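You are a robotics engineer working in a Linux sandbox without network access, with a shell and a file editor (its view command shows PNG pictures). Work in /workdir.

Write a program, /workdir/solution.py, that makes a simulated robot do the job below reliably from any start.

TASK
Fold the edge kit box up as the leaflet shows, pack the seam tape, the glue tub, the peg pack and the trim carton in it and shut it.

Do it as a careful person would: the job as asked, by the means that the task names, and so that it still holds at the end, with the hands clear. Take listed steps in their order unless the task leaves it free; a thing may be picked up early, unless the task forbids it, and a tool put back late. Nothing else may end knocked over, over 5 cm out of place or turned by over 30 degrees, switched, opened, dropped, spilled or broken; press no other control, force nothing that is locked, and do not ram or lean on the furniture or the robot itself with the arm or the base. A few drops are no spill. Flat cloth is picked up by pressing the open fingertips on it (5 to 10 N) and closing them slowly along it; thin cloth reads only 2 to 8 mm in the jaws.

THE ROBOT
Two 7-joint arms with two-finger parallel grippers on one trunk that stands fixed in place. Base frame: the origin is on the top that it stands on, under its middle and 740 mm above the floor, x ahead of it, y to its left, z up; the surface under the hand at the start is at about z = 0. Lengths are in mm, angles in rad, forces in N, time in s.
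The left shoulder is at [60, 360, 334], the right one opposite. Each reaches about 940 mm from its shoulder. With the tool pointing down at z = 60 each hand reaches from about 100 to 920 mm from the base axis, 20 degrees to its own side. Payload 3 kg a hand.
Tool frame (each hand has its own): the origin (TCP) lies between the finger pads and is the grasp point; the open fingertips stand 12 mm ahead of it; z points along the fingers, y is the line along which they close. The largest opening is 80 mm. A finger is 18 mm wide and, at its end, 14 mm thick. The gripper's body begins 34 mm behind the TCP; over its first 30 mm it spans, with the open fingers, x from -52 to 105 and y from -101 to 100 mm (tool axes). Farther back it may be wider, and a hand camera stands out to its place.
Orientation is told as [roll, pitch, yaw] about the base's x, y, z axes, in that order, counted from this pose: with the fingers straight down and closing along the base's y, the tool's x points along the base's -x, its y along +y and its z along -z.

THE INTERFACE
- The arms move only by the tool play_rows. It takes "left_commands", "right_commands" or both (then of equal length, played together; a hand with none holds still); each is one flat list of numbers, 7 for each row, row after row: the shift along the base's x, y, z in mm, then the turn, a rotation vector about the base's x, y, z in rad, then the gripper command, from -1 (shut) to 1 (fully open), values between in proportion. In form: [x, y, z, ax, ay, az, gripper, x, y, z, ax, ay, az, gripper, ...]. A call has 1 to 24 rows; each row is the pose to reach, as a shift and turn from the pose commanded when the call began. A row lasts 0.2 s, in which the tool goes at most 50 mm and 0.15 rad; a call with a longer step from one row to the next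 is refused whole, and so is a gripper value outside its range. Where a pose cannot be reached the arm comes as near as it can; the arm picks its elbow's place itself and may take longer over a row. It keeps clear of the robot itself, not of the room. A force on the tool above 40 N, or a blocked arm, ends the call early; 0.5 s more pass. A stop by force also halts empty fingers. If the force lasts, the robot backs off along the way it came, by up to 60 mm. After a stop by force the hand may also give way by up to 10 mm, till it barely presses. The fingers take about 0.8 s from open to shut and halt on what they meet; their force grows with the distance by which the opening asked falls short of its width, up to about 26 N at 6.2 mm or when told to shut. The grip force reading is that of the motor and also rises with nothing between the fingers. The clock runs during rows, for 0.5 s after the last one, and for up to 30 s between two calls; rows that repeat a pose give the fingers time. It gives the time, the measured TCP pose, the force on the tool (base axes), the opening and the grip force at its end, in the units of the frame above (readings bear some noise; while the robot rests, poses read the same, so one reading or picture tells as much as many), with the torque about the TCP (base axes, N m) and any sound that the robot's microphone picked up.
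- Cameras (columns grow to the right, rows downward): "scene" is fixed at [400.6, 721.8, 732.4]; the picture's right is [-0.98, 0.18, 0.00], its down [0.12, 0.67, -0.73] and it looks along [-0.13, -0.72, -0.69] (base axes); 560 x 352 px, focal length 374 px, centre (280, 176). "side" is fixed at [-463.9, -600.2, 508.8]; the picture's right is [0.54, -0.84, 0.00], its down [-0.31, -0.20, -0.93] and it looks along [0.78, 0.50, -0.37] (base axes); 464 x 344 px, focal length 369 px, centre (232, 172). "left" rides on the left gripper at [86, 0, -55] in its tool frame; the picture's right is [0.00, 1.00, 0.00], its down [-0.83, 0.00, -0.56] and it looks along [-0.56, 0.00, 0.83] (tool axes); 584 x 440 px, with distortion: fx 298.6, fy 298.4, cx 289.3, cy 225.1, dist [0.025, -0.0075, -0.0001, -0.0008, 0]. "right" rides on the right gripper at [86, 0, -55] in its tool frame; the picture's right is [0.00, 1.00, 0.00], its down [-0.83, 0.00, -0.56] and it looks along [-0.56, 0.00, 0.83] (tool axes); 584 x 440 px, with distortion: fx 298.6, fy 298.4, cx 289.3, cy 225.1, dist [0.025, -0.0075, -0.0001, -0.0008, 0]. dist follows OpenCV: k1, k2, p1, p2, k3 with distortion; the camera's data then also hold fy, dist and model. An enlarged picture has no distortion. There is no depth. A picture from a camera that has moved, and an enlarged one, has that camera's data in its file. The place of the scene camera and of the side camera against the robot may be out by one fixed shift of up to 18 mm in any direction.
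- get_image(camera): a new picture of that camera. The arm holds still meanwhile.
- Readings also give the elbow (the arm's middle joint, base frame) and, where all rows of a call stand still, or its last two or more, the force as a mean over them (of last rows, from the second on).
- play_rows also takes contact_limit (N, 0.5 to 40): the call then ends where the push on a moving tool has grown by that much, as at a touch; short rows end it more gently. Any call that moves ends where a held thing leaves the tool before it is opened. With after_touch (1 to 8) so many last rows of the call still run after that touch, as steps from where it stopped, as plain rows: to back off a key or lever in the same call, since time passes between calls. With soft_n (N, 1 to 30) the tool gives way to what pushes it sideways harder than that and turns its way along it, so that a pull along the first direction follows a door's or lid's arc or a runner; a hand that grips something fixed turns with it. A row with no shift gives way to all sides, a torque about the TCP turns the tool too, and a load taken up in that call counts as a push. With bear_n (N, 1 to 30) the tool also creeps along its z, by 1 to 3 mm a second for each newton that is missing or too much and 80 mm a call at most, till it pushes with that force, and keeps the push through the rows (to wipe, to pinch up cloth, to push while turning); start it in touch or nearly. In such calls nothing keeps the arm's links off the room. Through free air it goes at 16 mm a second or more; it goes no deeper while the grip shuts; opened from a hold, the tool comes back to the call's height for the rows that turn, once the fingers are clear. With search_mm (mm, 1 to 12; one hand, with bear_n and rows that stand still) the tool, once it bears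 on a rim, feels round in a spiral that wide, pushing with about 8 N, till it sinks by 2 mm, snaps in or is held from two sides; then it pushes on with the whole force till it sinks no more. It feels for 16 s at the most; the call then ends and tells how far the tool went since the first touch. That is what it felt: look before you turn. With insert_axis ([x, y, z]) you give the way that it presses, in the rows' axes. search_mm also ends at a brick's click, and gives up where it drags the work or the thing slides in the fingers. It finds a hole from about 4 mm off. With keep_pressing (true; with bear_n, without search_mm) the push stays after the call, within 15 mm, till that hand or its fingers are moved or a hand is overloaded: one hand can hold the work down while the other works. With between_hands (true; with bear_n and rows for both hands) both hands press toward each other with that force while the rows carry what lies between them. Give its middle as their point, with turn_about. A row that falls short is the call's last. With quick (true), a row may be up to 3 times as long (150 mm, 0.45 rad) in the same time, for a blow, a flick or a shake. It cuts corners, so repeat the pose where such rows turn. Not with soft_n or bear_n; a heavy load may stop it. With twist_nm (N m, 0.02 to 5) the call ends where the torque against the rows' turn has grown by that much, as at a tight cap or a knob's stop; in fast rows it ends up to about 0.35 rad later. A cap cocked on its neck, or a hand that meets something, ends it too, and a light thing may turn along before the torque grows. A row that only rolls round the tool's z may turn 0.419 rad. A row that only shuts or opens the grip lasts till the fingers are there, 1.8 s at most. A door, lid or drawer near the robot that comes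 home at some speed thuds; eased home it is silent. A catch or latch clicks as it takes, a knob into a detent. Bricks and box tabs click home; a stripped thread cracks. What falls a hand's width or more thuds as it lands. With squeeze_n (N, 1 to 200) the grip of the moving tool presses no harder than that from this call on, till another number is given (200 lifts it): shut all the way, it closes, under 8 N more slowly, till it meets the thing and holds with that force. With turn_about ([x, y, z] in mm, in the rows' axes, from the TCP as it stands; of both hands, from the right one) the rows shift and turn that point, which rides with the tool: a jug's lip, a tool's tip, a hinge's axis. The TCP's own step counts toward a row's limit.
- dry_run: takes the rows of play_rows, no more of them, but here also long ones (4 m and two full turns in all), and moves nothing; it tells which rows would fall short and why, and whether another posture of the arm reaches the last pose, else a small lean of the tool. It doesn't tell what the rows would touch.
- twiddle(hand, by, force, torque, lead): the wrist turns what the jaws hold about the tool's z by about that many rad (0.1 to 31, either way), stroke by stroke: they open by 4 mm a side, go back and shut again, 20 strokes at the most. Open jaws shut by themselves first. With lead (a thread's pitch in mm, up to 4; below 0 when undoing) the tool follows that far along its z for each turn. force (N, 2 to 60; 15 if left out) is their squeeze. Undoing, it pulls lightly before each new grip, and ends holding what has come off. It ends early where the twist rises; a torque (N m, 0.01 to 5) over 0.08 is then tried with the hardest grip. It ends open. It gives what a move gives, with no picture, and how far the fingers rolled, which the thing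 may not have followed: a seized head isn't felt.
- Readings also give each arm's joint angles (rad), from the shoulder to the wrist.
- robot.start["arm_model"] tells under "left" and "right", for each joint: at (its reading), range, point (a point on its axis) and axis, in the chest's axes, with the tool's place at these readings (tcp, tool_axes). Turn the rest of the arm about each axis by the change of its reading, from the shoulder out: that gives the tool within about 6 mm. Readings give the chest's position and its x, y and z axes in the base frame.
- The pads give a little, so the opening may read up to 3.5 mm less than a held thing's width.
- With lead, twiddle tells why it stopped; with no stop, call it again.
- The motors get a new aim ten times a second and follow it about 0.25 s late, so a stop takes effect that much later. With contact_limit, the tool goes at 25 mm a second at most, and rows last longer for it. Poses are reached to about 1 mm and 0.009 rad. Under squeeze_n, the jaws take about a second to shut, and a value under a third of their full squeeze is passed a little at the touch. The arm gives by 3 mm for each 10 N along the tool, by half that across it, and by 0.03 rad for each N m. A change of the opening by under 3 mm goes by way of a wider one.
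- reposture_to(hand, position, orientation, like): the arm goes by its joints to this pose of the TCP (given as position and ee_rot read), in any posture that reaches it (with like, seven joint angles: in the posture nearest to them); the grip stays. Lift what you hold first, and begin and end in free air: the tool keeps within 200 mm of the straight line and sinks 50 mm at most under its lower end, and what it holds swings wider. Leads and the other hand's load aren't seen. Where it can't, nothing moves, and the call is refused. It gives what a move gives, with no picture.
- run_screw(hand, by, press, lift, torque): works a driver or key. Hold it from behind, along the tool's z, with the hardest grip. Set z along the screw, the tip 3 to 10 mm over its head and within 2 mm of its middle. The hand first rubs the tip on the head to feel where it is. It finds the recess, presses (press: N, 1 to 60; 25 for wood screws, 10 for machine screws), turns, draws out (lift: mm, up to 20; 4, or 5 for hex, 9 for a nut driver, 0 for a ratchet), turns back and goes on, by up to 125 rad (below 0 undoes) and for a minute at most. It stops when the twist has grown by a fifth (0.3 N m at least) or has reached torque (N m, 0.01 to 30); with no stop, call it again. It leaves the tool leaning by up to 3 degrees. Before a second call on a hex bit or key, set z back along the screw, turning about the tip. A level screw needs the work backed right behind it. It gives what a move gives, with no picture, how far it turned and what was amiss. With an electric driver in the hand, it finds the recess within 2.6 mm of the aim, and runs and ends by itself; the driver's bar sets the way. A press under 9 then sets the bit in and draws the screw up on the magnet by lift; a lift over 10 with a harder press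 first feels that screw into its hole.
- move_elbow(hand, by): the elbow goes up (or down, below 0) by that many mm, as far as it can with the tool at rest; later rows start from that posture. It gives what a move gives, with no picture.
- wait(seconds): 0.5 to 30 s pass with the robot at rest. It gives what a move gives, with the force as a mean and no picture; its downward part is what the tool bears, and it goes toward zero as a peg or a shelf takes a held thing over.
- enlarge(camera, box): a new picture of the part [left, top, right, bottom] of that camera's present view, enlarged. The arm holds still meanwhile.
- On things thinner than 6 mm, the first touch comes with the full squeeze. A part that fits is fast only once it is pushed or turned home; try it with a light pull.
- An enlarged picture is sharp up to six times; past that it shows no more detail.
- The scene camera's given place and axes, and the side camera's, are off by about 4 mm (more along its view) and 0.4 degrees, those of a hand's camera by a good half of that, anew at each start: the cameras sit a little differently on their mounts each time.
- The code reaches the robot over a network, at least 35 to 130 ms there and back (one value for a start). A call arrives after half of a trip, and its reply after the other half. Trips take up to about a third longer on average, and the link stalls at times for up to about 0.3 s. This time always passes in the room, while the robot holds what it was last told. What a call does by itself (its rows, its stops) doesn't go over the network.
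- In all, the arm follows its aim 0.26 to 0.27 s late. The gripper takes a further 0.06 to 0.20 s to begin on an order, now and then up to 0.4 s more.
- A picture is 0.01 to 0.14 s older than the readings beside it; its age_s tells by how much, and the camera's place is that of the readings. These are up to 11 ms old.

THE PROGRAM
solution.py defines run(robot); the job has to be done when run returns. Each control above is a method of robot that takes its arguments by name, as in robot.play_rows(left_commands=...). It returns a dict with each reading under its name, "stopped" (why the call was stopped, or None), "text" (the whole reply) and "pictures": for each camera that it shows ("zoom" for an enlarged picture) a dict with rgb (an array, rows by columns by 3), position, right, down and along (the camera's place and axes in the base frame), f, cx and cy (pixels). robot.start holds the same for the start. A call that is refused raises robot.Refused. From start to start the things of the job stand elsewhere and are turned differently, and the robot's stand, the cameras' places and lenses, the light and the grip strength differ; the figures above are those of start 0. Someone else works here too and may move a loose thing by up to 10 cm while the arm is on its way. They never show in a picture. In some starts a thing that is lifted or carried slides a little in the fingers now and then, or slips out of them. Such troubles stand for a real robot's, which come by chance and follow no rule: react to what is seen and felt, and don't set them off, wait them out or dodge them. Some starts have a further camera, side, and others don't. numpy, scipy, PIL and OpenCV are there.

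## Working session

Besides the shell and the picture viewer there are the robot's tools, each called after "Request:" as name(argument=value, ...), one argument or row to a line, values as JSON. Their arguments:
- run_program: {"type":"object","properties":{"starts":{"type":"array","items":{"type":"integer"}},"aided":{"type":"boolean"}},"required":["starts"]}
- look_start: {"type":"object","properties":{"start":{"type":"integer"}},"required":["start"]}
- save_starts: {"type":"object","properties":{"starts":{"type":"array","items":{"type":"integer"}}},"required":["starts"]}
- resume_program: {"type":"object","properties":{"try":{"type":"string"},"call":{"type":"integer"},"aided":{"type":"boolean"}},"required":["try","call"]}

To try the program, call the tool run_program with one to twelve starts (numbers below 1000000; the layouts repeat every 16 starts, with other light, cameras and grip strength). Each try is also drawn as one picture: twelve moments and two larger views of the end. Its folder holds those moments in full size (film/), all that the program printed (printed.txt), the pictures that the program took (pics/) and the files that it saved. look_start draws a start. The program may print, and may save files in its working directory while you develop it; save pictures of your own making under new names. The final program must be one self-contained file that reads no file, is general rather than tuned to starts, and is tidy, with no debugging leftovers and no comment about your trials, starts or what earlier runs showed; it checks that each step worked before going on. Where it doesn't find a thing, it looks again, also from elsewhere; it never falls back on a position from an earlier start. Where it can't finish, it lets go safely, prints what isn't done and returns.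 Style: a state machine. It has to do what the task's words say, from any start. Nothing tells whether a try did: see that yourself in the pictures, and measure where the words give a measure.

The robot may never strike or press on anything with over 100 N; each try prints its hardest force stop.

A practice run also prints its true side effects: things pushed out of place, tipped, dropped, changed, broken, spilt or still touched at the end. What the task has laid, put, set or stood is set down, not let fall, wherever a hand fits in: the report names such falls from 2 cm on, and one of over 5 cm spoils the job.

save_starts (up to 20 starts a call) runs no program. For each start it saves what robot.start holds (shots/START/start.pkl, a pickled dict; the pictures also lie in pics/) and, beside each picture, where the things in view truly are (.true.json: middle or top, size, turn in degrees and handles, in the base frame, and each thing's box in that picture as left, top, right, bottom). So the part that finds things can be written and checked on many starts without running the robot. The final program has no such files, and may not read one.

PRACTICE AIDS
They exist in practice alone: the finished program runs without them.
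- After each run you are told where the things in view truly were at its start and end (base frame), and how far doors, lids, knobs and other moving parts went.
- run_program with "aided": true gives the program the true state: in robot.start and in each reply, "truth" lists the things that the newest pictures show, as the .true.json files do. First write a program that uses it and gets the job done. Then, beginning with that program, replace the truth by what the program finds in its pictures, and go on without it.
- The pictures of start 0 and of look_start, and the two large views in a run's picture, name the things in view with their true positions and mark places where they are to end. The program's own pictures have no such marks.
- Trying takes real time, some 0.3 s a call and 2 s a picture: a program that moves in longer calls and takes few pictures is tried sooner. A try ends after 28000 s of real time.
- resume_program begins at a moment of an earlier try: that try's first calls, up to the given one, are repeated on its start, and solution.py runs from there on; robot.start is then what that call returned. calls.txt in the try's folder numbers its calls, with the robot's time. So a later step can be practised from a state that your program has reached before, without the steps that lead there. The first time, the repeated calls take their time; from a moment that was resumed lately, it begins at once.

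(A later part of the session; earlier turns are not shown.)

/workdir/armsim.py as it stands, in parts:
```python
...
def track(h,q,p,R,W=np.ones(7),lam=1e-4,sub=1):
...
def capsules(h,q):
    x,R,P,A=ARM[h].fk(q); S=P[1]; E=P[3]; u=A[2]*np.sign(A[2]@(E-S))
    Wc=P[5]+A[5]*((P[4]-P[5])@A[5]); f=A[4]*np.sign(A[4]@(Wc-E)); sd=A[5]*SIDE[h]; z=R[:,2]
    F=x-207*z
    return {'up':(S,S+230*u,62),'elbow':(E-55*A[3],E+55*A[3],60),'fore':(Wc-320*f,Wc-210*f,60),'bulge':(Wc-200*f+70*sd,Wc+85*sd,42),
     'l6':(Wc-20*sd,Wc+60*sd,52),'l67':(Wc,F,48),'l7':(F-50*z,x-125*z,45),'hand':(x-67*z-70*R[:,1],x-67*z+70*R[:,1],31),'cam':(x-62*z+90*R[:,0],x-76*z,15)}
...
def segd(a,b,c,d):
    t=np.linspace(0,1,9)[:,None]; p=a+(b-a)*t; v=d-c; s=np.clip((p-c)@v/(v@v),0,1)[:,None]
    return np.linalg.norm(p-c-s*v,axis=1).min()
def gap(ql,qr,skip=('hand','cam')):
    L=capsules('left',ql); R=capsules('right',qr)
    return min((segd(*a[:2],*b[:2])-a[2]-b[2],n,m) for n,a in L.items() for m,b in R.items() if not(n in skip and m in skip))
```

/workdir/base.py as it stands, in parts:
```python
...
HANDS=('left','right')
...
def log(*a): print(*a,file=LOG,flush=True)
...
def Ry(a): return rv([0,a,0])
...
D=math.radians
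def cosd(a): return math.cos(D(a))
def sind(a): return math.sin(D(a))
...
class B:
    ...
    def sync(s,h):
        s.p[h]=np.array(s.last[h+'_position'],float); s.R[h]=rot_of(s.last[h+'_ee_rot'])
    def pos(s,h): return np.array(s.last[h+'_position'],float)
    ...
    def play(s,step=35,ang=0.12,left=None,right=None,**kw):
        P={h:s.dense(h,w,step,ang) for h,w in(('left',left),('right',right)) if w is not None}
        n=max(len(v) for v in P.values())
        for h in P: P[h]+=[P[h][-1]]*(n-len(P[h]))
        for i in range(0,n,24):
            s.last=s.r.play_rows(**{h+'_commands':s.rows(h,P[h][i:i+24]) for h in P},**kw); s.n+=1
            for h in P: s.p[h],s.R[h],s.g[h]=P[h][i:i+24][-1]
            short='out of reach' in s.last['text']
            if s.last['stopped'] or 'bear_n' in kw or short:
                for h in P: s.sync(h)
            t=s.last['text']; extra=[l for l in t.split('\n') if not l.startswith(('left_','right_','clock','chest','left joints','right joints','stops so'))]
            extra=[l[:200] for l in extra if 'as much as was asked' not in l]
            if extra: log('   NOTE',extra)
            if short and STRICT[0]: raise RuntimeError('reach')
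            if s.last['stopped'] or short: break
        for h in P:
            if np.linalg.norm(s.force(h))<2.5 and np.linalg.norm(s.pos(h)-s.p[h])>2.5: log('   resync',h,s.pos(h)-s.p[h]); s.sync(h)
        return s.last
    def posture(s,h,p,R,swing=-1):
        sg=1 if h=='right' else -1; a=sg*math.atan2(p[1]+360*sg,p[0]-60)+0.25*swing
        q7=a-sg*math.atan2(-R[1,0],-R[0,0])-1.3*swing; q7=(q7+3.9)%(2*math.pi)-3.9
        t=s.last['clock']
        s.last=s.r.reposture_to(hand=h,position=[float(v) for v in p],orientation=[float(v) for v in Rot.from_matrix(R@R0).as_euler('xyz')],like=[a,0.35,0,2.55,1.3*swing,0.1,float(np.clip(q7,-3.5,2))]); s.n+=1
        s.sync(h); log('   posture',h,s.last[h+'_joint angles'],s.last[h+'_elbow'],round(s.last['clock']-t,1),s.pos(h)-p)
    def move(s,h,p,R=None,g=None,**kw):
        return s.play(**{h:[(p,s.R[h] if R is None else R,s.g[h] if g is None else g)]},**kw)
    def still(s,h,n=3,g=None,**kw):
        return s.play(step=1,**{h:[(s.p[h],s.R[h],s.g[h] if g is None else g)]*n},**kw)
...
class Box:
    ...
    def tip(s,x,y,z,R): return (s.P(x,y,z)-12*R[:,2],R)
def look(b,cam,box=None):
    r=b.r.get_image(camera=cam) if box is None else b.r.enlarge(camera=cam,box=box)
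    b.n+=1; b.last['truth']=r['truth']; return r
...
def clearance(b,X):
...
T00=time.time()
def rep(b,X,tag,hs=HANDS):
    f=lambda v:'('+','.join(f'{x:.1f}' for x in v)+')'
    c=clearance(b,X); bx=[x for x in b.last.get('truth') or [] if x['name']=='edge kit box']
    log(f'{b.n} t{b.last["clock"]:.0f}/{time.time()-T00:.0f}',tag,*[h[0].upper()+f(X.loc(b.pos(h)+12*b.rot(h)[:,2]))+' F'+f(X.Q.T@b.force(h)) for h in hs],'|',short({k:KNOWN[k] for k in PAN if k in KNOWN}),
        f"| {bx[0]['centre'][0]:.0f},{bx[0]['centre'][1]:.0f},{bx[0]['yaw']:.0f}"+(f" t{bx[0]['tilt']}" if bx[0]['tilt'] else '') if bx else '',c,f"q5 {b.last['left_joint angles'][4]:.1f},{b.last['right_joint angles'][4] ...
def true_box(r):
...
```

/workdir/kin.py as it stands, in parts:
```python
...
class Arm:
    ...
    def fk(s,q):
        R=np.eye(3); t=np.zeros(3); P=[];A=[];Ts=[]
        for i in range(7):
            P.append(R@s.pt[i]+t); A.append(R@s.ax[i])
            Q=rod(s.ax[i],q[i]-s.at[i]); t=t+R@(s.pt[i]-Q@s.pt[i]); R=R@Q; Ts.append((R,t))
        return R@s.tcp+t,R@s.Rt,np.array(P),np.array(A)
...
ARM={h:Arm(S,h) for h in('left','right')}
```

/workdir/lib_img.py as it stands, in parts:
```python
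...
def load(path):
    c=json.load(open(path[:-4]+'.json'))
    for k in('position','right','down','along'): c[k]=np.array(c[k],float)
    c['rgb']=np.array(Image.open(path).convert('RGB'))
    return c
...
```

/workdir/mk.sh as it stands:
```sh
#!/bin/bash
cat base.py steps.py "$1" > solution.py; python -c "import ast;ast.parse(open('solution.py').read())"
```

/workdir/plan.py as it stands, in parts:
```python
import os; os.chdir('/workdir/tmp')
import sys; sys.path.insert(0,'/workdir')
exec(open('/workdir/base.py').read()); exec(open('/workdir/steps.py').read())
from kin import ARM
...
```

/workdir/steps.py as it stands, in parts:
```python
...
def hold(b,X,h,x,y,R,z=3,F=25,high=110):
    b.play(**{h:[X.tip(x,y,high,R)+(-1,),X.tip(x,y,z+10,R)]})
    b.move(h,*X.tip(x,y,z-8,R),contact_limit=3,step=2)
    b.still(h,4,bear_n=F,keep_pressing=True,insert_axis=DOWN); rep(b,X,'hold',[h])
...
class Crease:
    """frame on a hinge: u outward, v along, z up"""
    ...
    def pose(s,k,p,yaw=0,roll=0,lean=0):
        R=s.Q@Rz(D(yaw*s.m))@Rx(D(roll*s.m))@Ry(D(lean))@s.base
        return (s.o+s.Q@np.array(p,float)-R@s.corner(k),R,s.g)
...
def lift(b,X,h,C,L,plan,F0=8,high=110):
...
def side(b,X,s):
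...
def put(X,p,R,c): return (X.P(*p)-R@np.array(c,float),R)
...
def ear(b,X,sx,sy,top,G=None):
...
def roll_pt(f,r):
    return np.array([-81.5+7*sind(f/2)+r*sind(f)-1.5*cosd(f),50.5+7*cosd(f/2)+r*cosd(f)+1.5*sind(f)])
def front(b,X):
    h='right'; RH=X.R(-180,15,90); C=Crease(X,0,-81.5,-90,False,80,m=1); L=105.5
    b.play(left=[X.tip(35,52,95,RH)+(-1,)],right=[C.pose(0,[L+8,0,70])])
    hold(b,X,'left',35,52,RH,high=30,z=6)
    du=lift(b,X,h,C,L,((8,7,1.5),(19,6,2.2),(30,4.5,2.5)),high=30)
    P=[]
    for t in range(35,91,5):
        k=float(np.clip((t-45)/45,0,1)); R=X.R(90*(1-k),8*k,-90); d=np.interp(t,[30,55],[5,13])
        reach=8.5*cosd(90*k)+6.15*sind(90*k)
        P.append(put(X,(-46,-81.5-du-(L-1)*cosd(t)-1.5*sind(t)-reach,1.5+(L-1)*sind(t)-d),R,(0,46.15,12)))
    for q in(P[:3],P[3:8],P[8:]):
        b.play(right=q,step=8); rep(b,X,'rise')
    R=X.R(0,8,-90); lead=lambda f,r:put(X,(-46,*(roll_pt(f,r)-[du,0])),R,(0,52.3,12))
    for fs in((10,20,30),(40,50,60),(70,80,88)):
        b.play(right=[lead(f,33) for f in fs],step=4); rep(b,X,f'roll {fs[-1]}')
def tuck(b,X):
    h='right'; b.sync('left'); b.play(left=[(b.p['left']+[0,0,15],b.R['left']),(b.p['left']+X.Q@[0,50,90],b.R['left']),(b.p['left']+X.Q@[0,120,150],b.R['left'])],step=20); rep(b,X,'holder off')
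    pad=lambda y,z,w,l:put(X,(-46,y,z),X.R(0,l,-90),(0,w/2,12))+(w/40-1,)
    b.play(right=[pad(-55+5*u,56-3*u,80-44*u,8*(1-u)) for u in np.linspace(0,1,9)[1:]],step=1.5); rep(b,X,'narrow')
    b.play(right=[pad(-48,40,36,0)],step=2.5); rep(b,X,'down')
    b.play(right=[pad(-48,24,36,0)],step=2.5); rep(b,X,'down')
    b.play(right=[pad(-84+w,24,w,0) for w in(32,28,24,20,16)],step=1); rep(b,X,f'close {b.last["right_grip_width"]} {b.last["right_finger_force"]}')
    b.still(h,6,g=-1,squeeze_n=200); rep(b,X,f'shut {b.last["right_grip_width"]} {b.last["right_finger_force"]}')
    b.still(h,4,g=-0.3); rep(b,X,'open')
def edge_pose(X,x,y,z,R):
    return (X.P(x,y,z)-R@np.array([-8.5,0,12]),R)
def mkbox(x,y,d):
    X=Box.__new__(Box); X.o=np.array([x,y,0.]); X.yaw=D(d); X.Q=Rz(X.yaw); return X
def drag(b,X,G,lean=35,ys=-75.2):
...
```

View /workdir/start0/pics/000_scene.png

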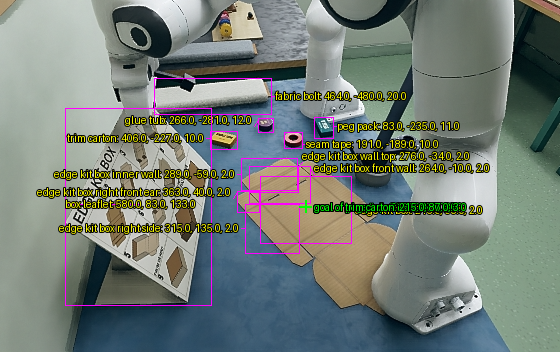

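```bash
cd /workdir; sed -i "s/^SIDE=.*/SIDE={'left':-1,'right':1}/" armsim.py
cat > fake.py <<'EOF'
"""Kinematic stand-in for the robot: postures, reach and arm-arm gaps."""
import numpy as np, math, pickle
from scipy.spatial.transform import Rotation as Rot
from kin import ARM
import armsim
R0=np.diag([-1.,1.,-1.]); HANDS=('left','right')
class Fake:
    class Refused(Exception): pass
    def __init__(s,n=1,q=None):
        S=pickle.load(open(f'/workdir/shots/{n}/start.pkl','rb'))
        s.q={h:np.array(q[h] if q else S[h+'_joint angles'],float) for h in HANDS}
        s.p={};s.R={};s.w={h:80. for h in HANDS}; s.t=0; s.worst=(999,); s.err=0; s.f={h:np.zeros(3) for h in HANDS}; s.truth=[]; s.body=(999,)
        for h in HANDS: s.p[h],s.R[h]=ARM[h].fk(s.q[h])[:2]
        s.start=dict(S); s.start.update(s.read()); s.fake=True
    def read(s,text=''):
        o={'clock':s.t,'stopped':None,'text':text,'pictures':{},'truth':s.truth}
        for h in HANDS:
            x,Q,P,A=ARM[h].fk(s.q[h])
            o.update({h+'_position':list(x),h+'_ee_rot':list(Rot.from_matrix(Q@R0).as_euler('xyz')),h+'_force':list(s.f[h]),h+'_grip_width':s.w[h],h+'_finger_force':0,h+'_joint angles':[round(float(v),2) for v in s.q[h]],h+'_elbow':list(P[3]),h+'_ft_torque':[0,0,0]})
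        return o
    def note(s):
        s.worst=min(s.worst,armsim.gap(s.q['left'],s.q['right']))
        for h in HANDS:
            for n,(a,b,r) in armsim.capsules(h,s.q[h]).items():
                d=armsim.segd(a,b,np.array([0,-15.,0]),np.array([0,-15.,700]))-r-45
                s.body=min(s.body,(d,h,n))
    def take(s):
        t=f'gap {s.worst[0]:.0f} '+'/'.join(s.worst[1:])+(f' ERR {s.err:.0f}' if s.err>1 else '')+(f' mast {s.body[0]:.0f} {s.body[1]}.{s.body[2]}' if s.body[0]<30 else '')
        s.worst=(999,); s.err=0; s.body=(999,); return t
    def play_rows(s,left_commands=None,right_commands=None,**kw):
        C={h:np.array(c).reshape(-1,7) for h,c in zip(HANDS,(left_commands,right_commands)) if c is not None}
        n=len(next(iter(C.values()))); assert n<=24
        for h,c in C.items():
            d=np.diff(np.vstack([np.zeros(3),c[:,:3]]),axis=0); assert np.linalg.norm(d,axis=1).max()<=50.01
        if 'contact_limit' in kw: n=max(1,n//2)
        for i in range(n):
            for h,c in C.items():
                p=s.p[h]+c[i,:3]; R=Rot.from_rotvec(c[i,3:6]).as_matrix()@s.R[h]
                s.q[h],e=armsim.track(h,s.q[h],p,R); s.err=max(s.err,e); s.w[h]=40*(c[i,6]+1)
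            if i%2 or i==n-1: s.note()
        for h,c in C.items():
            s.p[h]=s.p[h]+c[n-1,:3]; s.R[h]=Rot.from_rotvec(c[n-1,3:6]).as_matrix()@s.R[h]
            s.f[h]=-np.array(kw['insert_axis'],float)*kw['bear_n'] if 'insert_axis' in kw else np.zeros(3)
        s.t+=0.2*n+0.6; o=s.read()
        if 'contact_limit' in kw: o['stopped']='contact'
        return o
    def wait(s,seconds): s.t+=seconds; return s.read()
    def get_image(s,camera): return s.read()
EOF
cat > fk.sh <<'EOF'
#!/bin/sh
# run an experiment on the kinematic stand-in
cat base.py steps.py $1 > tmp/fake_sol.py
cat >> tmp/fake_sol.py <<'EOT'
import sys; sys.path.insert(0,'/workdir')
import fake
run(fake.Fake(int(sys.argv[1]) if len(sys.argv)>1 else 1,globals().get('Q0')))
EOT
cd tmp; shift; python3 fake_sol.py $@; cat log.txt
EOF
chmod +x fk.sh
python3 - <<'EOF'
import re
s=open('/workdir/base.py').read()
s=s.replace('''def rep(b,X,tag,hs=HANDS):
''','''def rep(b,X,tag,hs=HANDS):
    if hasattr(b.r,'fake'):
        if not tag.startswith(('edge','handover','lift')): log(f't{b.last["clock"]:.0f}',tag[:22].ljust(22),b.r.take(),clearance(b,X),'L',b.last['left_joint angles'],'R',b.last['right_joint angles'])
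        return
''')
open('/workdir/base.py','w').write(s)
EOF
cat > e1.py <<'EOF'
@safe
def run(b):
    X=mkbox(246,-175,19); h='right'
    R=X.R(90,30,90)
    b.play(left=[([400,200,300],R0,1)],right=[edge_pose(X,0,-75.5,120,R)+(1,)])
    drag(b,X,mkbox(275,-48,0)); X=mkbox(275,-48,0)
    b.play(left=[(X.P(65,170,200),X.R(-90),-1),(X.P(65,110,150),X.R(-179),-1)],right=[(X.P(30,-100,140),X.R(100),1),(X.P(-100,-40,130),X.R(179),1)],ang=0.14)
    side(b,X,-1)
    b.play(left=[(X.P(30,140,130),X.R(-90),-1),(X.P(-45,90,130),X.R(0),-1)],right=[(X.P(30,-110,130),X.R(90),1),(X.P(140,-80,130),X.R(0),1)],ang=0.14)
    side(b,X,1)
    b.play(left=[(X.P(30,110,130),X.R(-90),-1)],right=[(X.P(90,-140,130),X.R(90),1)],ang=0.14)
    ear(b,X,1,-1,140,mkbox(275,-52,12))
    X=mkbox(275,-52,12); ear(b,X,-1,-1,140,mkbox(295,-20,27))
    X=mkbox(295,-20,27)
    b.play(left=[(X.P(0,60,100),X.R(-90,10,90),-1)],right=[(X.P(0,-190,130),X.R(90),1)],ang=0.14); rep(b,X,'end')
    front(b,X)
    tuck(b,X)
EOF
time ./fk.sh e1.py; cat runs/038_start1/log.txt | cut -c1-170 | tail -32
```

```text
   NOTE ['']
   NOTE ['']
   NOTE ['']
   NOTE ['']
   NOTE ['']
slot grip [ -0.  -75.2   3. ] [0. 0. 0.] 0.0
   NOTE ['']
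   NOTE ['']
t16 moved                  gap 137 hand/l7  L [0.5, -0.5, -0.06, 2.65, -0.04, 0.98, 0.47] R [1.28, 0.38, -0.29, 2.59, -0.33, 0.74, -0.28]
0.0
   NOTE ['']
   NOTE ['']
   NOTE ['']
   NOTE ['']
   NOTE ['']
   NOTE ['']
   NOTE ['']
   NOTE ['']
   NOTE ['']
t34 hold                   gap 44 bulge/l67  L [1.06, 0.44, -0.07, 2.46, 1.06, 0.32, -3.16] R [1.94, -0.06, -0.64, 3.03, -0.23, 0.17, -1.62]
   NOTE ['']
   NOTE ['']
   NOTE ['']
   NOTE ['']
   NOTE ['']
   NOTE ['']
   NOTE ['']
   NOTE ['']
   NOTE ['']
t58 over                   gap 28 l6/l67 mast -54 right.bulge  L [1.06, 0.44, -0.07, 2.46, 1.06, 0.32, -3.16] R [2.27, 0.47, -0.73, 2.93, 0.47, -0.16, -2.02]
   NOTE ['']
t61 let go                 gap 27 l6/l67 mast -15 right.bulge  L [1.06, 0.44, -0.07, 2.46, 1.06, 0.32, -3.16] R [1.56, 0.16, -0.15, 2.94, 0.55, 0.04, -2.28]
   NOTE ['']
   NOTE ['']
   NOTE ['']
   NOTE ['']
   NOTE ['']
   NOTE ['']
   NOTE ['']
t76 hold                   gap 17 bulge/l67 mast 14 right.bulge  L [1.23, 0.41, -0.13, 2.75, -0.21, -0.19, 1.32] R [1.06, 0.3, -0.35, 2.48, 0.26, 0.39, 0.48]
   NOTE ['']
   NOTE ['']
   NOTE ['']
   NOTE ['']
   NOTE ['']
   NOTE ['']
   NOTE ['']
   NOTE ['']
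   NOTE ['']
t100 over                   gap 7 l67/bulge  L [1.23, 0.41, -0.13, 2.75, -0.21, -0.19, 1.32] R [0.91, 0.38, -0.16, 2.45, 0.52, 0.67, 0.29]
   NOTE ['']
t103 let go                 gap 6 l67/bulge  L [1.23, 0.41, -0.13, 2.75, -0.21, -0.19, 1.32] R [1.05, 0.36, -0.27, 2.54, 0.36, 0.27, 0.46]
   NOTE ['']
   NOTE ['']
   NOTE ['']
   NOTE ['']
   NOTE ['']
t116 pinch 0.0              gap 7 bulge/bulge  L [0.74, 0.45, 0.24, 2.45, 0.89, 0.06, -1.51] R [1.15, 0.07, -0.57, 2.78, 0.12, 0.31, -1.31]
   NOTE ['']
t118 carried                gap 8 bulge/bulge  L [0.73, 0.45, 0.29, 2.48, 1.03, -0.03, -1.42] R [1.15, 0.07, -0.57, 2.78, 0.12, 0.31, -1.31]
   NOTE ['']
   NOTE ['']
t125 ear                    gap -34 bulge/bulge  L [0.73, 0.45, 0.29, 2.48, 1.03, -0.03, -1.42] R [0.5, 0.28, 0.35, 2.69, 1.63, 0.19, -2.56]
   NOTE ['']
t131 back                   gap -31 bulge/l6  L [0.73, 0.45, 0.29, 2.48, 1.03, -0.03, -1.42] R [0.51, 0.23, 0.29, 2.78, 1.34, 0.11, -2.33]
   NOTE ['']
   NOTE ['']
t134 let go                 gap -24 bulge/l6  L [0.94, 0.25, 0.05, 2.57, 0.82, 0.11, -1.18] R [0.54, -0.03, 0.2, 2.91, 0.88, 0.24, -1.89]
   NOTE ['']
   NOTE ['']
   NOTE ['']
t141 pinch 0.0              gap 15 bulge/bulge mast -38 left.bulge  L [0.9, 0.45, 0.52, 2.66, 0.88, -0.28, -0.9] R [0.48, -0.13, 0.27, 2.99, 0.33, 0.39, -1.62]
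   NOTE ['']
t144 carried                gap 66 bulge/bulge mast -27 left.l6  L [0.97, 0.45, 0.46, 2.63, 1.04, -0.3, -0.8] R [0.48, -0.13, 0.27, 2.99, 0.33, 0.39, -1.62]
   NOTE ['']
   NOTE ['']
t151 ear                    gap 25 l67/bulge mast -18 left.l6  L [0.97, 0.45, 0.46, 2.63, 1.04, -0.3, -0.8] R [-0.07, 0.4, 0.89, 2.76, 0.92, 0.03, -2.2]
   NOTE ['']
t157 back                   gap 29 l67/bulge mast -18 left.l6  L [0.97, 0.45, 0.46, 2.63, 1.04, -0.3, -0.8] R [0.13, 0.27, 0.6, 2.81, 0.73, 0.1, -2.05]
   NOTE ['']
   NOTE ['']
t160 let go                 gap 42 l67/bulge mast -26 left.bulge  L [1.72, 0.21, -0.29, 2.72, 0.93, -0.04, -0.59] R [0.12, -0.0, 0.62, 2.85, 0.73, 0.33, -1.99]
   NOTE ['']
t162 end                    gap 68 l67/bulge mast 4 left.bulge  L [1.78, 0.08, -0.65, 2.84, 0.58, 0.08, -0.53] R [-0.05, -0.13, 0.58, 2.84, 0.17, 0.41, -1.67]
   NOTE ['']
   NOTE ['']
   NOTE ['']
   NOTE ['']
t171 hold                   gap 71 bulge/bulge  L [1.25, 0.44, -0.14, 2.47, 2.12, 0.06, -3.65] R [-0.13, 0.09, 0.53, 2.83, -0.19, 0.24, -1.46]
   NOTE ['']
   NOTE ['']
   NOTE ['']
   NOTE ['']
   NOTE ['']
   NOTE ['']
   NOTE ['']
   NOTE ['']
   NOTE ['']
   NOTE ['']
t190 rise                   gap 65 l6/bulge  L [1.25, 0.44, -0.14, 2.47, 2.12, 0.06, -3.65] R [-0.03, 0.11, 0.53, 2.82, -0.25, 0.23, -1.3]
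   NOTE ['']
t192 rise                   gap 40 bulge/bulge  L [1.25, 0.44, -0.14, 2.47, 2.12, 0.06, -3.65] R [-0.03, -0.01, 0.63, 2.88, 0.31, 0.28, -0.88]
   NOTE ['']
t195 rise                   gap 29 bulge/bulge  L [1.25, 0.44, -0.14, 2.47, 2.12, 0.06, -3.65] R [0.05, -0.09, 0.7, 2.93, 0.69, 0.3, -0.39]
   NOTE ['']
t196 roll 30                gap 25 bulge/bulge  L [1.25, 0.44, -0.14, 2.47, 2.12, 0.06, -3.65] R [0.07, -0.04, 0.73, 2.92, 0.67, 0.26, -0.33]
   NOTE ['']
t198 roll 60                gap 25 bulge/bulge  L [1.25, 0.44, -0.14, 2.47, 2.12, 0.06, -3.65] R [0.08, 0.04, 0.74, 2.91, 0.61, 0.18, -0.25]
   NOTE ['']
t200 roll 88                gap 26 l6/bulge  L [1.25, 0.44, -0.14, 2.47, 2.12, 0.06, -3.65] R [0.12, 0.13, 0.69, 2.91, 0.5, 0.1, -0.17]
   NOTE ['']
   resync left [ 13.7 -13.    1. ]
t203 holder off             gap 18 l6/bulge ERR 22 mast 18 left.bulge  L [-0.17, -1.48, 1.39, 3.04, 1.59, 1.42, -2.77] R [0.12, 0.13, 0.69, 2.91, 0.5, 0.1, -0.17]
   NOTE ['']
t208 narrow                 gap 115 hand/l67 mast 18 left.bulge  L [-0.17, -1.48, 1.39, 3.04, 1.59, 1.42, -2.77] R [0.61, 0.11, 0.2, 2.88, -0.14, 0.15, 0.49]
   NOTE ['']
t209 down                   gap 113 hand/l67 mast 18 left.bulge  L [-0.17, -1.48, 1.39, 3.04, 1.59, 1.42, -2.77] R [0.66, 0.17, 0.14, 2.87, -0.22, 0.11, 0.55]
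   NOTE ['']
t211 down                   gap 112 hand/l67 mast 18 left.bulge  L [-0.17, -1.48, 1.39, 3.04, 1.59, 1.42, -2.77] R [0.72, 0.24, 0.07, 2.85, -0.27, 0.06, 0.59]
   NOTE ['']
t214 close 16.0 0           gap 114 hand/l67 mast 18 left.bulge  L [-0.17, -1.48, 1.39, 3.04, 1.59, 1.42, -2.77] R [0.7, 0.23, 0.06, 2.86, -0.28, 0.05, 0.57]
   NOTE ['']
t216 shut 0.0 0             gap 121 hand/l67 mast 18 left.bulge  L [-0.17, -1.48, 1.39, 3.04, 1.59, 1.42, -2.77] R [0.7, 0.23, 0.06, 2.86, -0.28, 0.05, 0.57]
   NOTE ['']
t217 open                   gap 121 hand/l67 mast 18 left.bulge  L [-0.17, -1.48, 1.39, 3.04, 1.59, 1.42, -2.77] R [0.7, 0.23, 0.06, 2.86, -0.28, 0.05, 0.57]
26 t49/46 edge [ 48.2 -51.6   0.5] R(-145.1,-20.4,1.2) F(-5.5,-0.5,0.2) |  | 274,-48,0  rq3=0.2,q4=2.91
28 t52/50 handover [46.2 54.   0.9] R(-142.6,-22.0,2.8) F(-6.4,-2.9,-1.2) | LS=4 | 276,-48,1  rq3=0.3,q4=2.95
29 t54/52 lift 14 [43.  55.   7.2] R(-139.5,-23.0,9.1) F(-9.2,-5.5,-1.6) | LS=12 | 277,-49,1  rq3=0.3,q4=2.96
30 t56/55 lift 35 [36.  55.3 24.4] R(-132.6,-23.4,26.2) F(-8.2,-5.5,1.4) | LS=34 | 278,-49,1  rq3=0.2,q4=2.98
32 t67/67 over L(49.7,45.6,4.4) F(4.8,2.1,25.3) R(-60.3,-16.7,27.5) F(-3.8,-0.2,4.4) | LS=138 LBE=-6 LFE=-6 | 278,-49,1  rq3=-0.8,q4=2.94
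33 t70/71 let go R(-115.2,-17.9,34.5) F(0.6,0.9,-0.2) | LS=80 | 278,-49,1  rq3=-0.1,q4=2.96
41 t85/87 hold L(-49.6,45.7,3.8) F(-1.1,5.4,21.1) | LS=80 | 276,-48,1  
47 t95/99 edge [48.4 51.3  2. ] R(145.3,-20.6,2.1) F(6.4,-0.1,-0.3) | LS=80 | 275,-48,1  
49 t98/104 handover [ 47.2 -54.    2.6] R(144.0,-22.0,4.2) F(7.3,-2.7,-1.4) | RS=5 LS=80 | 275,-49,1  
50 t100/106 lift 14 [ 45.4 -55.    9.4] R(141.9,-23.0,11.1) F(8.2,-4.9,-2.1) | RS=13 LS=80 | 274,-49,0  
51 t102/111 lift 35 [ 37.3 -54.8  27. ] R(133.8,-22.8,28.6) F(10.0,-4.5,0.2) | RS=36 LS=80 | 274,-49,0  
53 t113/126 over L(-50.4,44.9,4.0) F(-4.9,3.8,25.3) R(62.5,-18.4,26.2) F(6.1,-1.6,3.6) | RS=139 LS=80 RBE=-10 RFE=-10 | 274,-49,0  
54 t115/130 let go R(115.6,-18.7,32.4) F(-0.5,0.1,0.4) | RS=82 LS=80 | 274,-49,0  
60 t129/146 pinch 2.8 L(86.6,26.5,15.6) F(-0.1,0.1,-0.1) R(106.9,-109.6,84.3) F(-0.2,0.1,-0.1) | RS=90 LS=80 | 274,-48,0  !l.cam-right back ear -1 lq3=0.3,q4=2.45 rq3=-0.
61 t131/152 carried L(88.6,26.6,15.4) F(0.9,0.8,-0.1) R(82.5,-125.2,84.3) F(-0.3,0.3,0.3) | RS=90 LS=80 | 277,-52,12  !l.cam-right back ear -1 lq3=0.4,q4=2.48 rq3=-0.3,q4
63 t138/172 ear L(88.1,26.8,15.7) F(-0.4,1.1,0.3) R(21.2,-54.4,26.2) F(-0.9,0.4,-0.8) | RS=90 LS=80 RFE=139 | 276,-52,12  !l.cam-right back ear -0 lq3=0.4,q4=2.48 rq3=0.9
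65 t146/186 back L(88.0,26.8,15.5) F(1.3,0.1,0.9) R(24.3,-106.7,26.8) F(0.2,0.8,0.2) | RS=90 LS=80 RFE=80 | 276,-52,12  !l.cam-right back ear -1 lq3=0.4,q4=2.48 rq3=0.7,q
67 t149/191 let go L(87.9,25.8,69.8) F(0.1,-0.7,0.1) R(23.2,-107.8,83.3) F(0.1,-0.0,0.6) | RS=82 LS=80 RFE=80 | 276,-52,12  rq3=1.8,q4=2.98
70 t156/200 pinch 2.7 L(-86.0,26.1,14.8) F(0.0,0.1,0.4) R(-28.2,-114.9,81.2) F(0.0,0.0,0.0) | RS=82 LS=90 RFE=80 | 277,-51,12  !l.body-left side 2 !l.cam-left back ear -1
71 t159/207 carried L(-85.0,25.7,15.4) F(-0.5,0.5,0.3) R(-88.1,-123.7,81.2) F(0.2,-0.2,-0.1) | RS=82 LS=90 RFE=80 | 296,-19,27  !l.cam-left back ear -1 lq3=0.5,q4=2.62 rq
73 t166/222 ear L(-85.0,25.7,15.5) F(-0.6,1.7,0.3) R(-26.2,-53.7,26.5) F(0.3,-0.7,0.1) | RS=82 LS=90 RFE=80 LFE=149 | 296,-19,27  !l.cam-left back ear -1 lq3=0.5,q4=2.62 
75 t173/234 back L(-85.0,25.7,15.5) F(0.6,-0.1,0.3) R(-29.0,-106.5,26.7) F(0.5,-0.8,0.0) | RS=82 LS=90 RFE=80 LFE=86 | 296,-19,27  !l.cam-left back ear -1 lq3=0.5,q4=2.62
77 t177/239 let go L(-87.1,25.3,70.0) F(-0.1,0.5,-0.4) R(-29.6,-106.3,82.0) F(0.9,-0.1,0.5) | RS=82 LS=81 RFE=80 LFE=86 | 297,-19,27  rq3=2.1,q4=2.86
79 t179/243 end L(1.8,58.0,79.4) F(-0.1,-0.8,-0.3) R(-1.8,-186.4,117.1) F(-0.2,-0.8,0.0) | RS=82 LS=81 RFE=80 LFE=86 | 297,-19,27  lq3=-0.4,q4=2.81 rq3=2.2,q4=2.83
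83 t185/251 hold L(1.8,44.9,4.5) F(0.7,1.8,22.3) | RS=81 LS=79 RFE=80 LFE=86 | 296,-19,27  !l.body-right side -3 !l.body-left side -6 rq3=2.3,q4=2.82
89 t195/265 edge [105.6  52.    0.8] R(0.1,-197.6,1.5) F(1.1,-5.5,-0.1) | RS=81 LS=79 RFE=80 LFE=86 | 296,-19,27  !l.body-right side -3 !l.body-left side -6 rq3=2.3,q4=2.
91 t198/272 handover [105.1 -53.5   1.7] R(-1.5,-196.6,3.6) F(0.6,-7.5,-0.3) | RS=81 LS=79 RFE=80 LFE=86 FW=2 | 296,-19,27  !l.body-right side -3 !l.body-left side -6 rq3
92 t200/276 lift 8 [104.  -53.3  11.6] R(-1.2,-195.5,13.4) F(-1.2,-4.6,0.0) | RS=81 LS=79 RFE=80 LFE=86 FW=5 WT=3 IW=3 | 296,-19,27  !l.body-right side -3 !l.body-left si
93 t203/281 lift 19 [ 98.8 -53.3  31. ] R(-1.4,-190.4,32.8) F(1.3,-3.5,0.0) | RS=81 LS=79 RFE=80 LFE=86 FW=12 WT=8 IW=7 | 296,-19,27  !l.body-right side -3 !l.body-left s
94 t206/286 lift 30 [ 90.7 -53.1  49.6] R(-1.2,-182.6,51.4) F(0.9,-2.5,-1.9) | RS=81 LS=79 RFE=80 LFE=86 FW=20 WT=10 IW=9 | 296,-19,27  !l.body-right side -3 !l.body-left
   NOTE ['right hand out of reach, approached as far as the arm can: row 1 (row 1: the arm would meet the other arm; short by 5.0 mm and 0.035 rad)']
FAILED reach
real	0m2.700s
user	0m2.453s
sys	0m0.126s
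```

```bash
cd /workdir; sed -i "s/extra=\[l\[:200\] for l in extra if 'as much as was asked' not in l\]/extra=[l[:200] for l in extra if l and 'as much as was asked' not in l]/" base.py
sed -i "s/-r-45/-r-25/" fake.py
cat > tmp/s1.py <<'EOF'
import sys,os,itertools; sys.path.insert(0,'/workdir'); os.chdir('/workdir/tmp')
exec(open('/workdir/base.py').read()); exec(open('/workdir/steps.py').read())
import fake, armsim
from kin import ARM
def natural(h,p,R):
    sg=1 if h=='right' else -1; a=sg*math.atan2(p[1]+360*sg,p[0]-60)
    q7=a-sg*math.atan2(-R[1,0],-R[0,0]); q7=(q7+3.9)%(2*math.pi)-3.9
    W=np.ones(7); W[2]=0; W[4]=0.
    q=np.array([a,0,0,2.5,0,0.7,q7]); 
    for _ in range(4): q,e=armsim.track(h,q,p,R,W)
    return q
def trial(G,m,xh,hy,hl,ht,lx,ly):
    X=mkbox(*G); RH=X.R(hy,hl,ht); C=Crease(X,0,-81.5,-90,False,80,m=m); L=105.5
    r=fake.Fake(1,{'left':natural('left',X.P(xh,150,240),X.R(hy)),'right':natural('right',X.P(0,-190,240),X.R(90))}); b=B(r)
    b.play(left=[X.tip(xh,52,95,RH),X.tip(xh,52,3,RH)],right=[C.pose(0,[L+8,0,70]),C.pose(0,[L,0,1])]); P=[]
    for t in range(35,91,11):
        k=float(np.clip((t-45)/45,0,1)); R=X.Q@Ry(D(lx*k))@X.Q.T@X.R(90-90*k*m,ly*k,-90)
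        P.append(put(X,(-46*m,-81.5-L*cosd(t)-7,L*sind(t)-13),R,(0,46.15*m,12)))
    P+=[put(X,(-46*m,*roll_pt(f,33)),R,(0,52.3*m,12)) for f in(10,40,88)]
    b.play(right=P,step=25)
    return r.worst,r.err,r.body,r.q
res=[]
for G in[(295,-20,27),(305,-25,15),(320,-30,0),(300,-30,0),(320,-40,-10)]:
  for m in(1,-1):
    for xh,hy,hl,ht in[(40,-180,15,90),(40,0,15,90),(40,-180,0,90),(-40,-180,15,90),(-40,0,15,90),(-40,0,0,90),(10,0,20,30),(-40,-180,10,130)]:
      if xh*m<0: continue
      for lx,ly in[(0,8),(0,0),(-15*m,0),(-15*m,8)]:
        w,e,bd,q=trial(G,m,xh,hy,hl,ht,lx,ly); res.append((w[0],G,m,xh,hy,hl,ht,lx,ly,w[1:],round(e),round(bd[0]),np.round(q['left'],1),np.round(q['right'],1)))
res.sort(key=lambda t:-t[0]+1000*(t[10]>1))
for r in res[:28]: print(round(r[0]),*r[1:])
EOF
time python3 tmp/s1.py
```

```text
88 (320, -40, -10) -1 -40 -180 15 90 15 8 ('l7', 'hand') 0 128 [ 0.4  0.5  0.7  2.6  1.3 -0.1 -3.6] [ 2.1 -1.  -1.9  2.7 -1.2  0.8 -1.7]
88 (300, -30, 0) -1 -40 -180 15 90 15 8 ('l7', 'hand') 0 21 [ 1.9  0.5 -0.7  2.6  1.9  0.4 -3.6] [ 2.2 -1.  -1.9  2.6 -1.1  0.8 -1.8]
88 (320, -30, 0) -1 -40 -180 15 90 15 8 ('l7', 'hand') 0 33 [ 1.8  0.5 -0.7  2.5  1.8  0.4 -3.6] [ 2.3 -0.8 -2.   2.6 -0.9  0.7 -2. ]
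87 (320, -40, -10) -1 -40 -180 10 130 15 8 ('l7', 'hand') 0 107 [ 0.9  0.4  0.   2.7  0.  -0.2 -2.4] [ 2.1 -1.  -1.9  2.7 -1.2  0.8 -1.7]
87 (320, -30, 0) -1 -40 -180 10 130 15 8 ('l7', 'hand') 0 115 [ 1.1  0.4 -0.2  2.7 -0.4 -0.2 -1.8] [ 2.3 -0.8 -2.   2.6 -0.9  0.7 -2. ]
87 (300, -30, 0) -1 -40 -180 10 130 15 8 ('l7', 'hand') 0 102 [ 1.3  0.4 -0.3  2.7 -0.6 -0.2 -1.6] [ 2.2 -1.  -1.9  2.6 -1.1  0.8 -1.8]
86 (295, -20, 27) -1 -40 -180 15 90 15 8 ('hand', 'bulge') 0 84 [ 1.1  0.5 -0.   2.8 -0.  -0.4 -1.5] [ 0.5  0.3  0.2  2.5  0.2  0.6 -3.1]
86 (295, -20, 27) -1 -40 0 15 90 15 8 ('hand', 'bulge') 0 84 [ 1.1  0.5 -0.   2.8 -0.  -0.4  1.6] [ 0.5  0.3  0.2  2.5  0.2  0.6 -3.1]
80 (300, -30, 0) -1 -40 -180 15 90 15 0 ('l7', 'hand') 0 21 [ 1.9  0.5 -0.7  2.6  1.9  0.4 -3.6] [ 2.3 -0.9 -1.9  2.6 -1.1  0.9 -1.8]
80 (320, -40, -10) -1 -40 -180 15 90 15 0 ('l7', 'hand') 0 128 [ 0.4  0.5  0.7  2.6  1.3 -0.1 -3.6] [ 2.2 -1.  -1.8  2.6 -1.1  0.9 -1.7]
80 (320, -30, 0) -1 -40 -180 15 90 15 0 ('l7', 'hand') 0 33 [ 1.8  0.5 -0.7  2.5  1.8  0.4 -3.6] [ 2.4 -0.7 -1.9  2.6 -0.9  0.8 -2. ]
79 (320, -40, -10) -1 -40 -180 10 130 15 0 ('l7', 'hand') 0 107 [ 0.9  0.4  0.   2.7  0.  -0.2 -2.4] [ 2.2 -1.  -1.8  2.6 -1.1  0.9 -1.7]
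79 (320, -30, 0) -1 -40 -180 10 130 15 0 ('l7', 'hand') 0 115 [ 1.1  0.4 -0.2  2.7 -0.4 -0.2 -1.8] [ 2.4 -0.7 -1.9  2.6 -0.9  0.8 -2. ]
79 (300, -30, 0) -1 -40 -180 10 130 15 0 ('l7', 'hand') 0 102 [ 1.3  0.4 -0.3  2.7 -0.6 -0.2 -1.6] [ 2.3 -0.9 -1.9  2.6 -1.1  0.9 -1.8]
79 (320, -40, -10) -1 -40 0 15 90 15 8 ('bulge', 'l7') 0 124 [ 1.   0.4  0.1  2.5  1.6  0.1 -0.7] [ 2.1 -1.  -1.9  2.7 -1.2  0.8 -1.7]
79 (320, -30, 0) -1 -40 0 15 90 15 8 ('bulge', 'l7') 0 106 [ 1.1  0.4  0.   2.5  1.8  0.1 -0.7] [ 2.3 -0.8 -2.   2.6 -0.9  0.7 -2. ]
78 (320, -40, -10) -1 -40 0 15 90 15 0 ('bulge', 'l7') 0 124 [ 1.   0.4  0.1  2.5  1.6  0.1 -0.7] [ 2.2 -1.  -1.8  2.6 -1.1  0.9 -1.7]
78 (300, -30, 0) -1 -40 0 15 90 15 8 ('bulge', 'l7') 0 92 [ 1.3  0.4 -0.1  2.5  1.9  0.1 -0.7] [ 2.2 -1.  -1.9  2.6 -1.1  0.8 -1.8]
77 (300, -30, 0) -1 -40 0 15 90 15 0 ('bulge', 'l7') 0 92 [ 1.3  0.4 -0.1  2.5  1.9  0.1 -0.7] [ 2.3 -0.9 -1.9  2.6 -1.1  0.9 -1.8]
75 (320, -40, -10) -1 -40 -180 15 90 0 8 ('l7', 'hand') 0 128 [ 0.4  0.5  0.7  2.6  1.3 -0.1 -3.6] [ 2.2 -0.8 -1.9  2.7 -1.5  0.6 -1.4]
75 (300, -30, 0) -1 -40 -180 15 90 0 8 ('l7', 'hand') 0 21 [ 1.9  0.5 -0.7  2.6  1.9  0.4 -3.6] [ 2.2 -0.7 -2.   2.7 -1.4  0.6 -1.6]
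75 (320, -30, 0) -1 -40 -180 15 90 0 8 ('l7', 'hand') 0 33 [ 1.8  0.5 -0.7  2.5  1.8  0.4 -3.6] [ 2.4 -0.5 -2.1  2.7 -1.2  0.3 -1.7]
74 (295, -20, 27) -1 -40 0 15 90 15 0 ('l7', 'bulge') 0 84 [ 1.1  0.5 -0.   2.8 -0.  -0.4  1.6] [ 0.5  0.3  0.2  2.5  0.   0.7 -2.9]
74 (295, -20, 27) -1 -40 -180 15 90 15 0 ('l7', 'bulge') 0 84 [ 1.1  0.5 -0.   2.8 -0.  -0.4 -1.5] [ 0.5  0.3  0.2  2.5  0.   0.7 -2.9]
73 (305, -25, 15) -1 -40 -180 10 130 15 8 ('l7', 'bulge') 0 94 [ 1.3  0.5 -0.4  2.6 -1.4 -0.1 -0.5] [ 0.5  0.3  0.1  2.6  0.4  0.6 -3.1]
72 (320, -40, -10) -1 -40 -180 10 130 0 8 ('l7', 'hand') 0 107 [ 0.9  0.4  0.   2.7  0.  -0.2 -2.4] [ 2.2 -0.8 -1.9  2.7 -1.5  0.6 -1.4]
72 (320, -30, 0) -1 -40 -180 10 130 0 8 ('l7', 'hand') 0 115 [ 1.1  0.4 -0.2  2.7 -0.4 -0.2 -1.8] [ 2.4 -0.5 -2.1  2.7 -1.2  0.3 -1.7]
72 (300, -30, 0) -1 -40 -180 10 130 0 8 ('l7', 'hand') 0 102 [ 1.3  0.4 -0.3  2.7 -0.6 -0.2 -1.6] [ 2.2 -0.7 -2.   2.7 -1.4  0.6 -1.6]
real	0m14.939s
user	0m14.843s
sys	0m0.216s
```

```bash
cd /workdir; python3 - <<'EOF'
s=open('base.py').read()
a=s.index('    def posture('); z=s.index('    def move(')
s=s[:a]+'''    def posture(s,h,p,R):
        sg=1 if h=='right' else -1; a=sg*math.atan2(p[1]+360*sg,p[0]-60)
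        q7=a-sg*math.atan2(-R[1,0],-R[0,0]); q7=(q7+3.9)%(2*math.pi)-3.9
        t=s.last['clock']
        s.last=s.r.reposture_to(hand=h,position=[float(v) for v in p],orientation=[float(v) for v in Rot.from_matrix(R@R0).as_euler('xyz')],like=[a,-0.3,0,2.6,0,0.8,float(np.clip(q7,-3.5,2))]); s.n+=1
        s.sync(h); log('   posture',h,s.last[h+'_joint angles'],round(s.last['clock']-t,1),s.pos(h)-p)
'''+s[z:]
open('base.py','w').write(s)
s=open('steps.py').read()
a=s.index('def front('); z=s.index('def edge_pose(')
s=s[:a]+'''def front(b,X):
    h='right'; RH=X.R(-180,15,90); C=Crease(X,0,-81.5,-90,False,80,m=-1); L=105.5
    b.play(left=[X.tip(-35,52,95,RH)+(-1,)],right=[C.pose(0,[L+8,0,70])])
    hold(b,X,'left',-35,52,RH,high=30,z=6)
    du=lift(b,X,h,C,L,((8,7,1.5),(19,6,2.2),(30,4.5,2.5)),high=30)
    P=[]
    for t in range(35,91,5):
        k=float(np.clip((t-45)/45,0,1)); R=X.R(90*(1+k),10*k,-45); d=np.interp(t,[30,55],[5,13])
        reach=8.5*cosd(90*k)+6.15*sind(90*k)
        P.append(put(X,(46,-81.5-du-(L-1)*cosd(t)-1.5*sind(t)-reach,1.5+(L-1)*sind(t)-d),R,(0,-46.15,12)))
    for q in(P[:3],P[3:8],P[8:]):
        b.play(right=q,step=8); rep(b,X,'rise')
    lead=lambda f,r:put(X,(46,*(roll_pt(f,r)-[du,0])),R,(0,-52.3,12))
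    for fs in((10,20,30),(40,50,60),(70,80,88)):
        b.play(right=[lead(f,33) for f in fs],step=4); rep(b,X,f'roll {fs[-1]}')
def tuck(b,X):
    h='right'; b.sync('left'); b.play(left=[(b.p['left']+[0,0,15],b.R['left']),(b.p['left']+X.Q@[10,30,90],b.R['left']),(b.p['left']+X.Q@[90,60,180],X.R(-180))],step=20); rep(b,X,'holder off')
    pad=lambda y,z,w,l:put(X,(46,y,z),X.R(180,l,-45),(0,-w/2,12))+(w/40-1,)
    b.play(right=[pad(-55+5*u,56-3*u,80-44*u,10*(1-u)) for u in np.linspace(0,1,9)[1:]],step=1.5); rep(b,X,'narrow')
    b.play(right=[pad(-48,40,36,0)],step=2.5); rep(b,X,'down')
    b.play(right=[pad(-48,24,36,0)],step=2.5); rep(b,X,'down')
    b.play(right=[pad(-84+w,24,w,0) for w in(32,28,24,20,16)],step=1); rep(b,X,f'close {b.last["right_grip_width"]} {b.last["right_finger_force"]}')
    b.still(h,6,g=-1,squeeze_n=200); rep(b,X,f'shut {b.last["right_grip_width"]} {b.last["right_finger_force"]}')
    b.still(h,4,g=-0.3); rep(b,X,'open')
'''+s[z:]
open('steps.py','w').write(s)
s=open('fake.py').read()
s+='''    def reposture_to(s,hand,position,orientation,like):
        s.p[hand]=np.array(position); s.R[hand]=Rot.from_euler('xyz',orientation).as_matrix()@R0
        s.q[hand],e=armsim.track(hand,np.array(like,float),s.p[hand],s.R[hand]); s.t+=4; s.note(); return s.read()
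'''
open('fake.py','w').write(s)
EOF
cat > e.py <<'EOF'
@safe
def run(b):
    FAKE=hasattr(b.r,'fake')
    X=mkbox(295,-20,27) if FAKE else true_box(b.last)
    b.play(left=[(X.P(60,110,250),X.R(-150),-1)],right=[(X.P(30,-200,250),X.R(90),1)],ang=0.14)
    b.posture('left',b.p['left'],b.R['left']); b.posture('right',b.p['right'],b.R['right']); rep(b,X,'home')
    b.play(left=[(X.P(-10,80,130),X.R(-180,10,90),-1)],right=[(X.P(0,-190,130),X.R(90),1)],ang=0.14); look(b,'right'); rep(b,X,'end')
    if not FAKE: X=true_box(b.last)
    front(b,X)
    if not FAKE: X=true_box(b.last)
    tuck(b,X)
EOF
./fk.sh e.py; ./mk.sh e.py
```

```text
   posture left [0.82, -0.51, 0.0, 2.8, 0.0, 0.84, -1.33] 4.0 [ 0. -0. -0.]
   posture right [0.46, -0.35, 0.0, 2.67, -0.0, 0.82, -1.58] 4.0 [-0. -0. -0.]
t13 home                   gap 163 l67/bulge  L [0.82, -0.51, 0.0, 2.8, 0.0, 0.84, -1.33] R [0.46, -0.35, 0.0, 2.67, -0.0, 0.82, -1.58]
t15 end                    gap 126 hand/bulge  L [1.05, -0.12, -0.02, 2.94, 0.06, 0.14, -1.7] R [0.47, -0.11, 0.02, 2.84, 0.0, 0.41, -1.56]
t22 hold                   gap 92 hand/bulge  L [1.01, 0.43, 0.11, 2.81, 0.14, -0.36, -1.7] R [0.45, 0.07, -0.0, 2.83, 0.0, 0.24, -1.59]
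t40 rise                   gap 100 hand/bulge  L [1.01, 0.43, 0.11, 2.81, 0.14, -0.36, -1.7] R [0.53, 0.09, 0.03, 2.82, -0.01, 0.22, -1.47]
t43 rise                   gap 127 l67/bulge  L [1.01, 0.43, 0.11, 2.81, 0.14, -0.36, -1.7] R [0.42, 0.06, 0.13, 2.74, 0.16, 0.41, -2.52]
t45 rise                   gap 113 l7/hand  L [1.01, 0.43, 0.11, 2.81, 0.14, -0.36, -1.7] R [0.38, 0.14, 0.21, 2.6, 0.22, 0.52, -3.22]
t47 roll 30                gap 96 l7/hand  L [1.01, 0.43, 0.11, 2.81, 0.14, -0.36, -1.7] R [0.41, 0.17, 0.23, 2.59, 0.22, 0.5, -3.18]
t48 roll 60                gap 82 l7/hand  L [1.01, 0.43, 0.11, 2.81, 0.14, -0.36, -1.7] R [0.43, 0.21, 0.24, 2.58, 0.22, 0.46, -3.15]
t50 roll 88                gap 74 l67/bulge  L [1.01, 0.43, 0.11, 2.81, 0.14, -0.36, -1.7] R [0.44, 0.27, 0.24, 2.57, 0.21, 0.42, -3.14]
t54 holder off             gap 29 hand/bulge  L [1.2, -0.43, -0.42, 2.87, -0.27, 0.69, -1.65] R [0.44, 0.27, 0.24, 2.57, 0.21, 0.42, -3.14]
t58 narrow                 gap 35 hand/l67  L [1.2, -0.43, -0.42, 2.87, -0.27, 0.69, -1.65] R [0.68, 0.25, 0.08, 2.62, -0.07, 0.27, -2.79]
t60 down                   gap 33 hand/l67  L [1.2, -0.43, -0.42, 2.87, -0.27, 0.69, -1.65] R [0.69, 0.3, 0.07, 2.61, -0.08, 0.24, -2.77]
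t62 down                   gap 33 hand/l67  L [1.2, -0.43, -0.42, 2.87, -0.27, 0.69, -1.65] R [0.7, 0.35, 0.06, 2.59, -0.1, 0.2, -2.76]
t64 close 16.0 0           gap 37 hand/l67  L [1.2, -0.43, -0.42, 2.87, -0.27, 0.69, -1.65] R [0.68, 0.34, 0.06, 2.6, -0.1, 0.2, -2.78]
t66 shut 0.0 0             gap 45 hand/l67  L [1.2, -0.43, -0.42, 2.87, -0.27, 0.69, -1.65] R [0.68, 0.34, 0.06, 2.6, -0.1, 0.2, -2.78]
t68 open                   gap 45 hand/l67  L [1.2, -0.43, -0.42, 2.87, -0.27, 0.69, -1.65] R [0.68, 0.34, 0.06, 2.6, -0.1, 0.2, -2.78]
```

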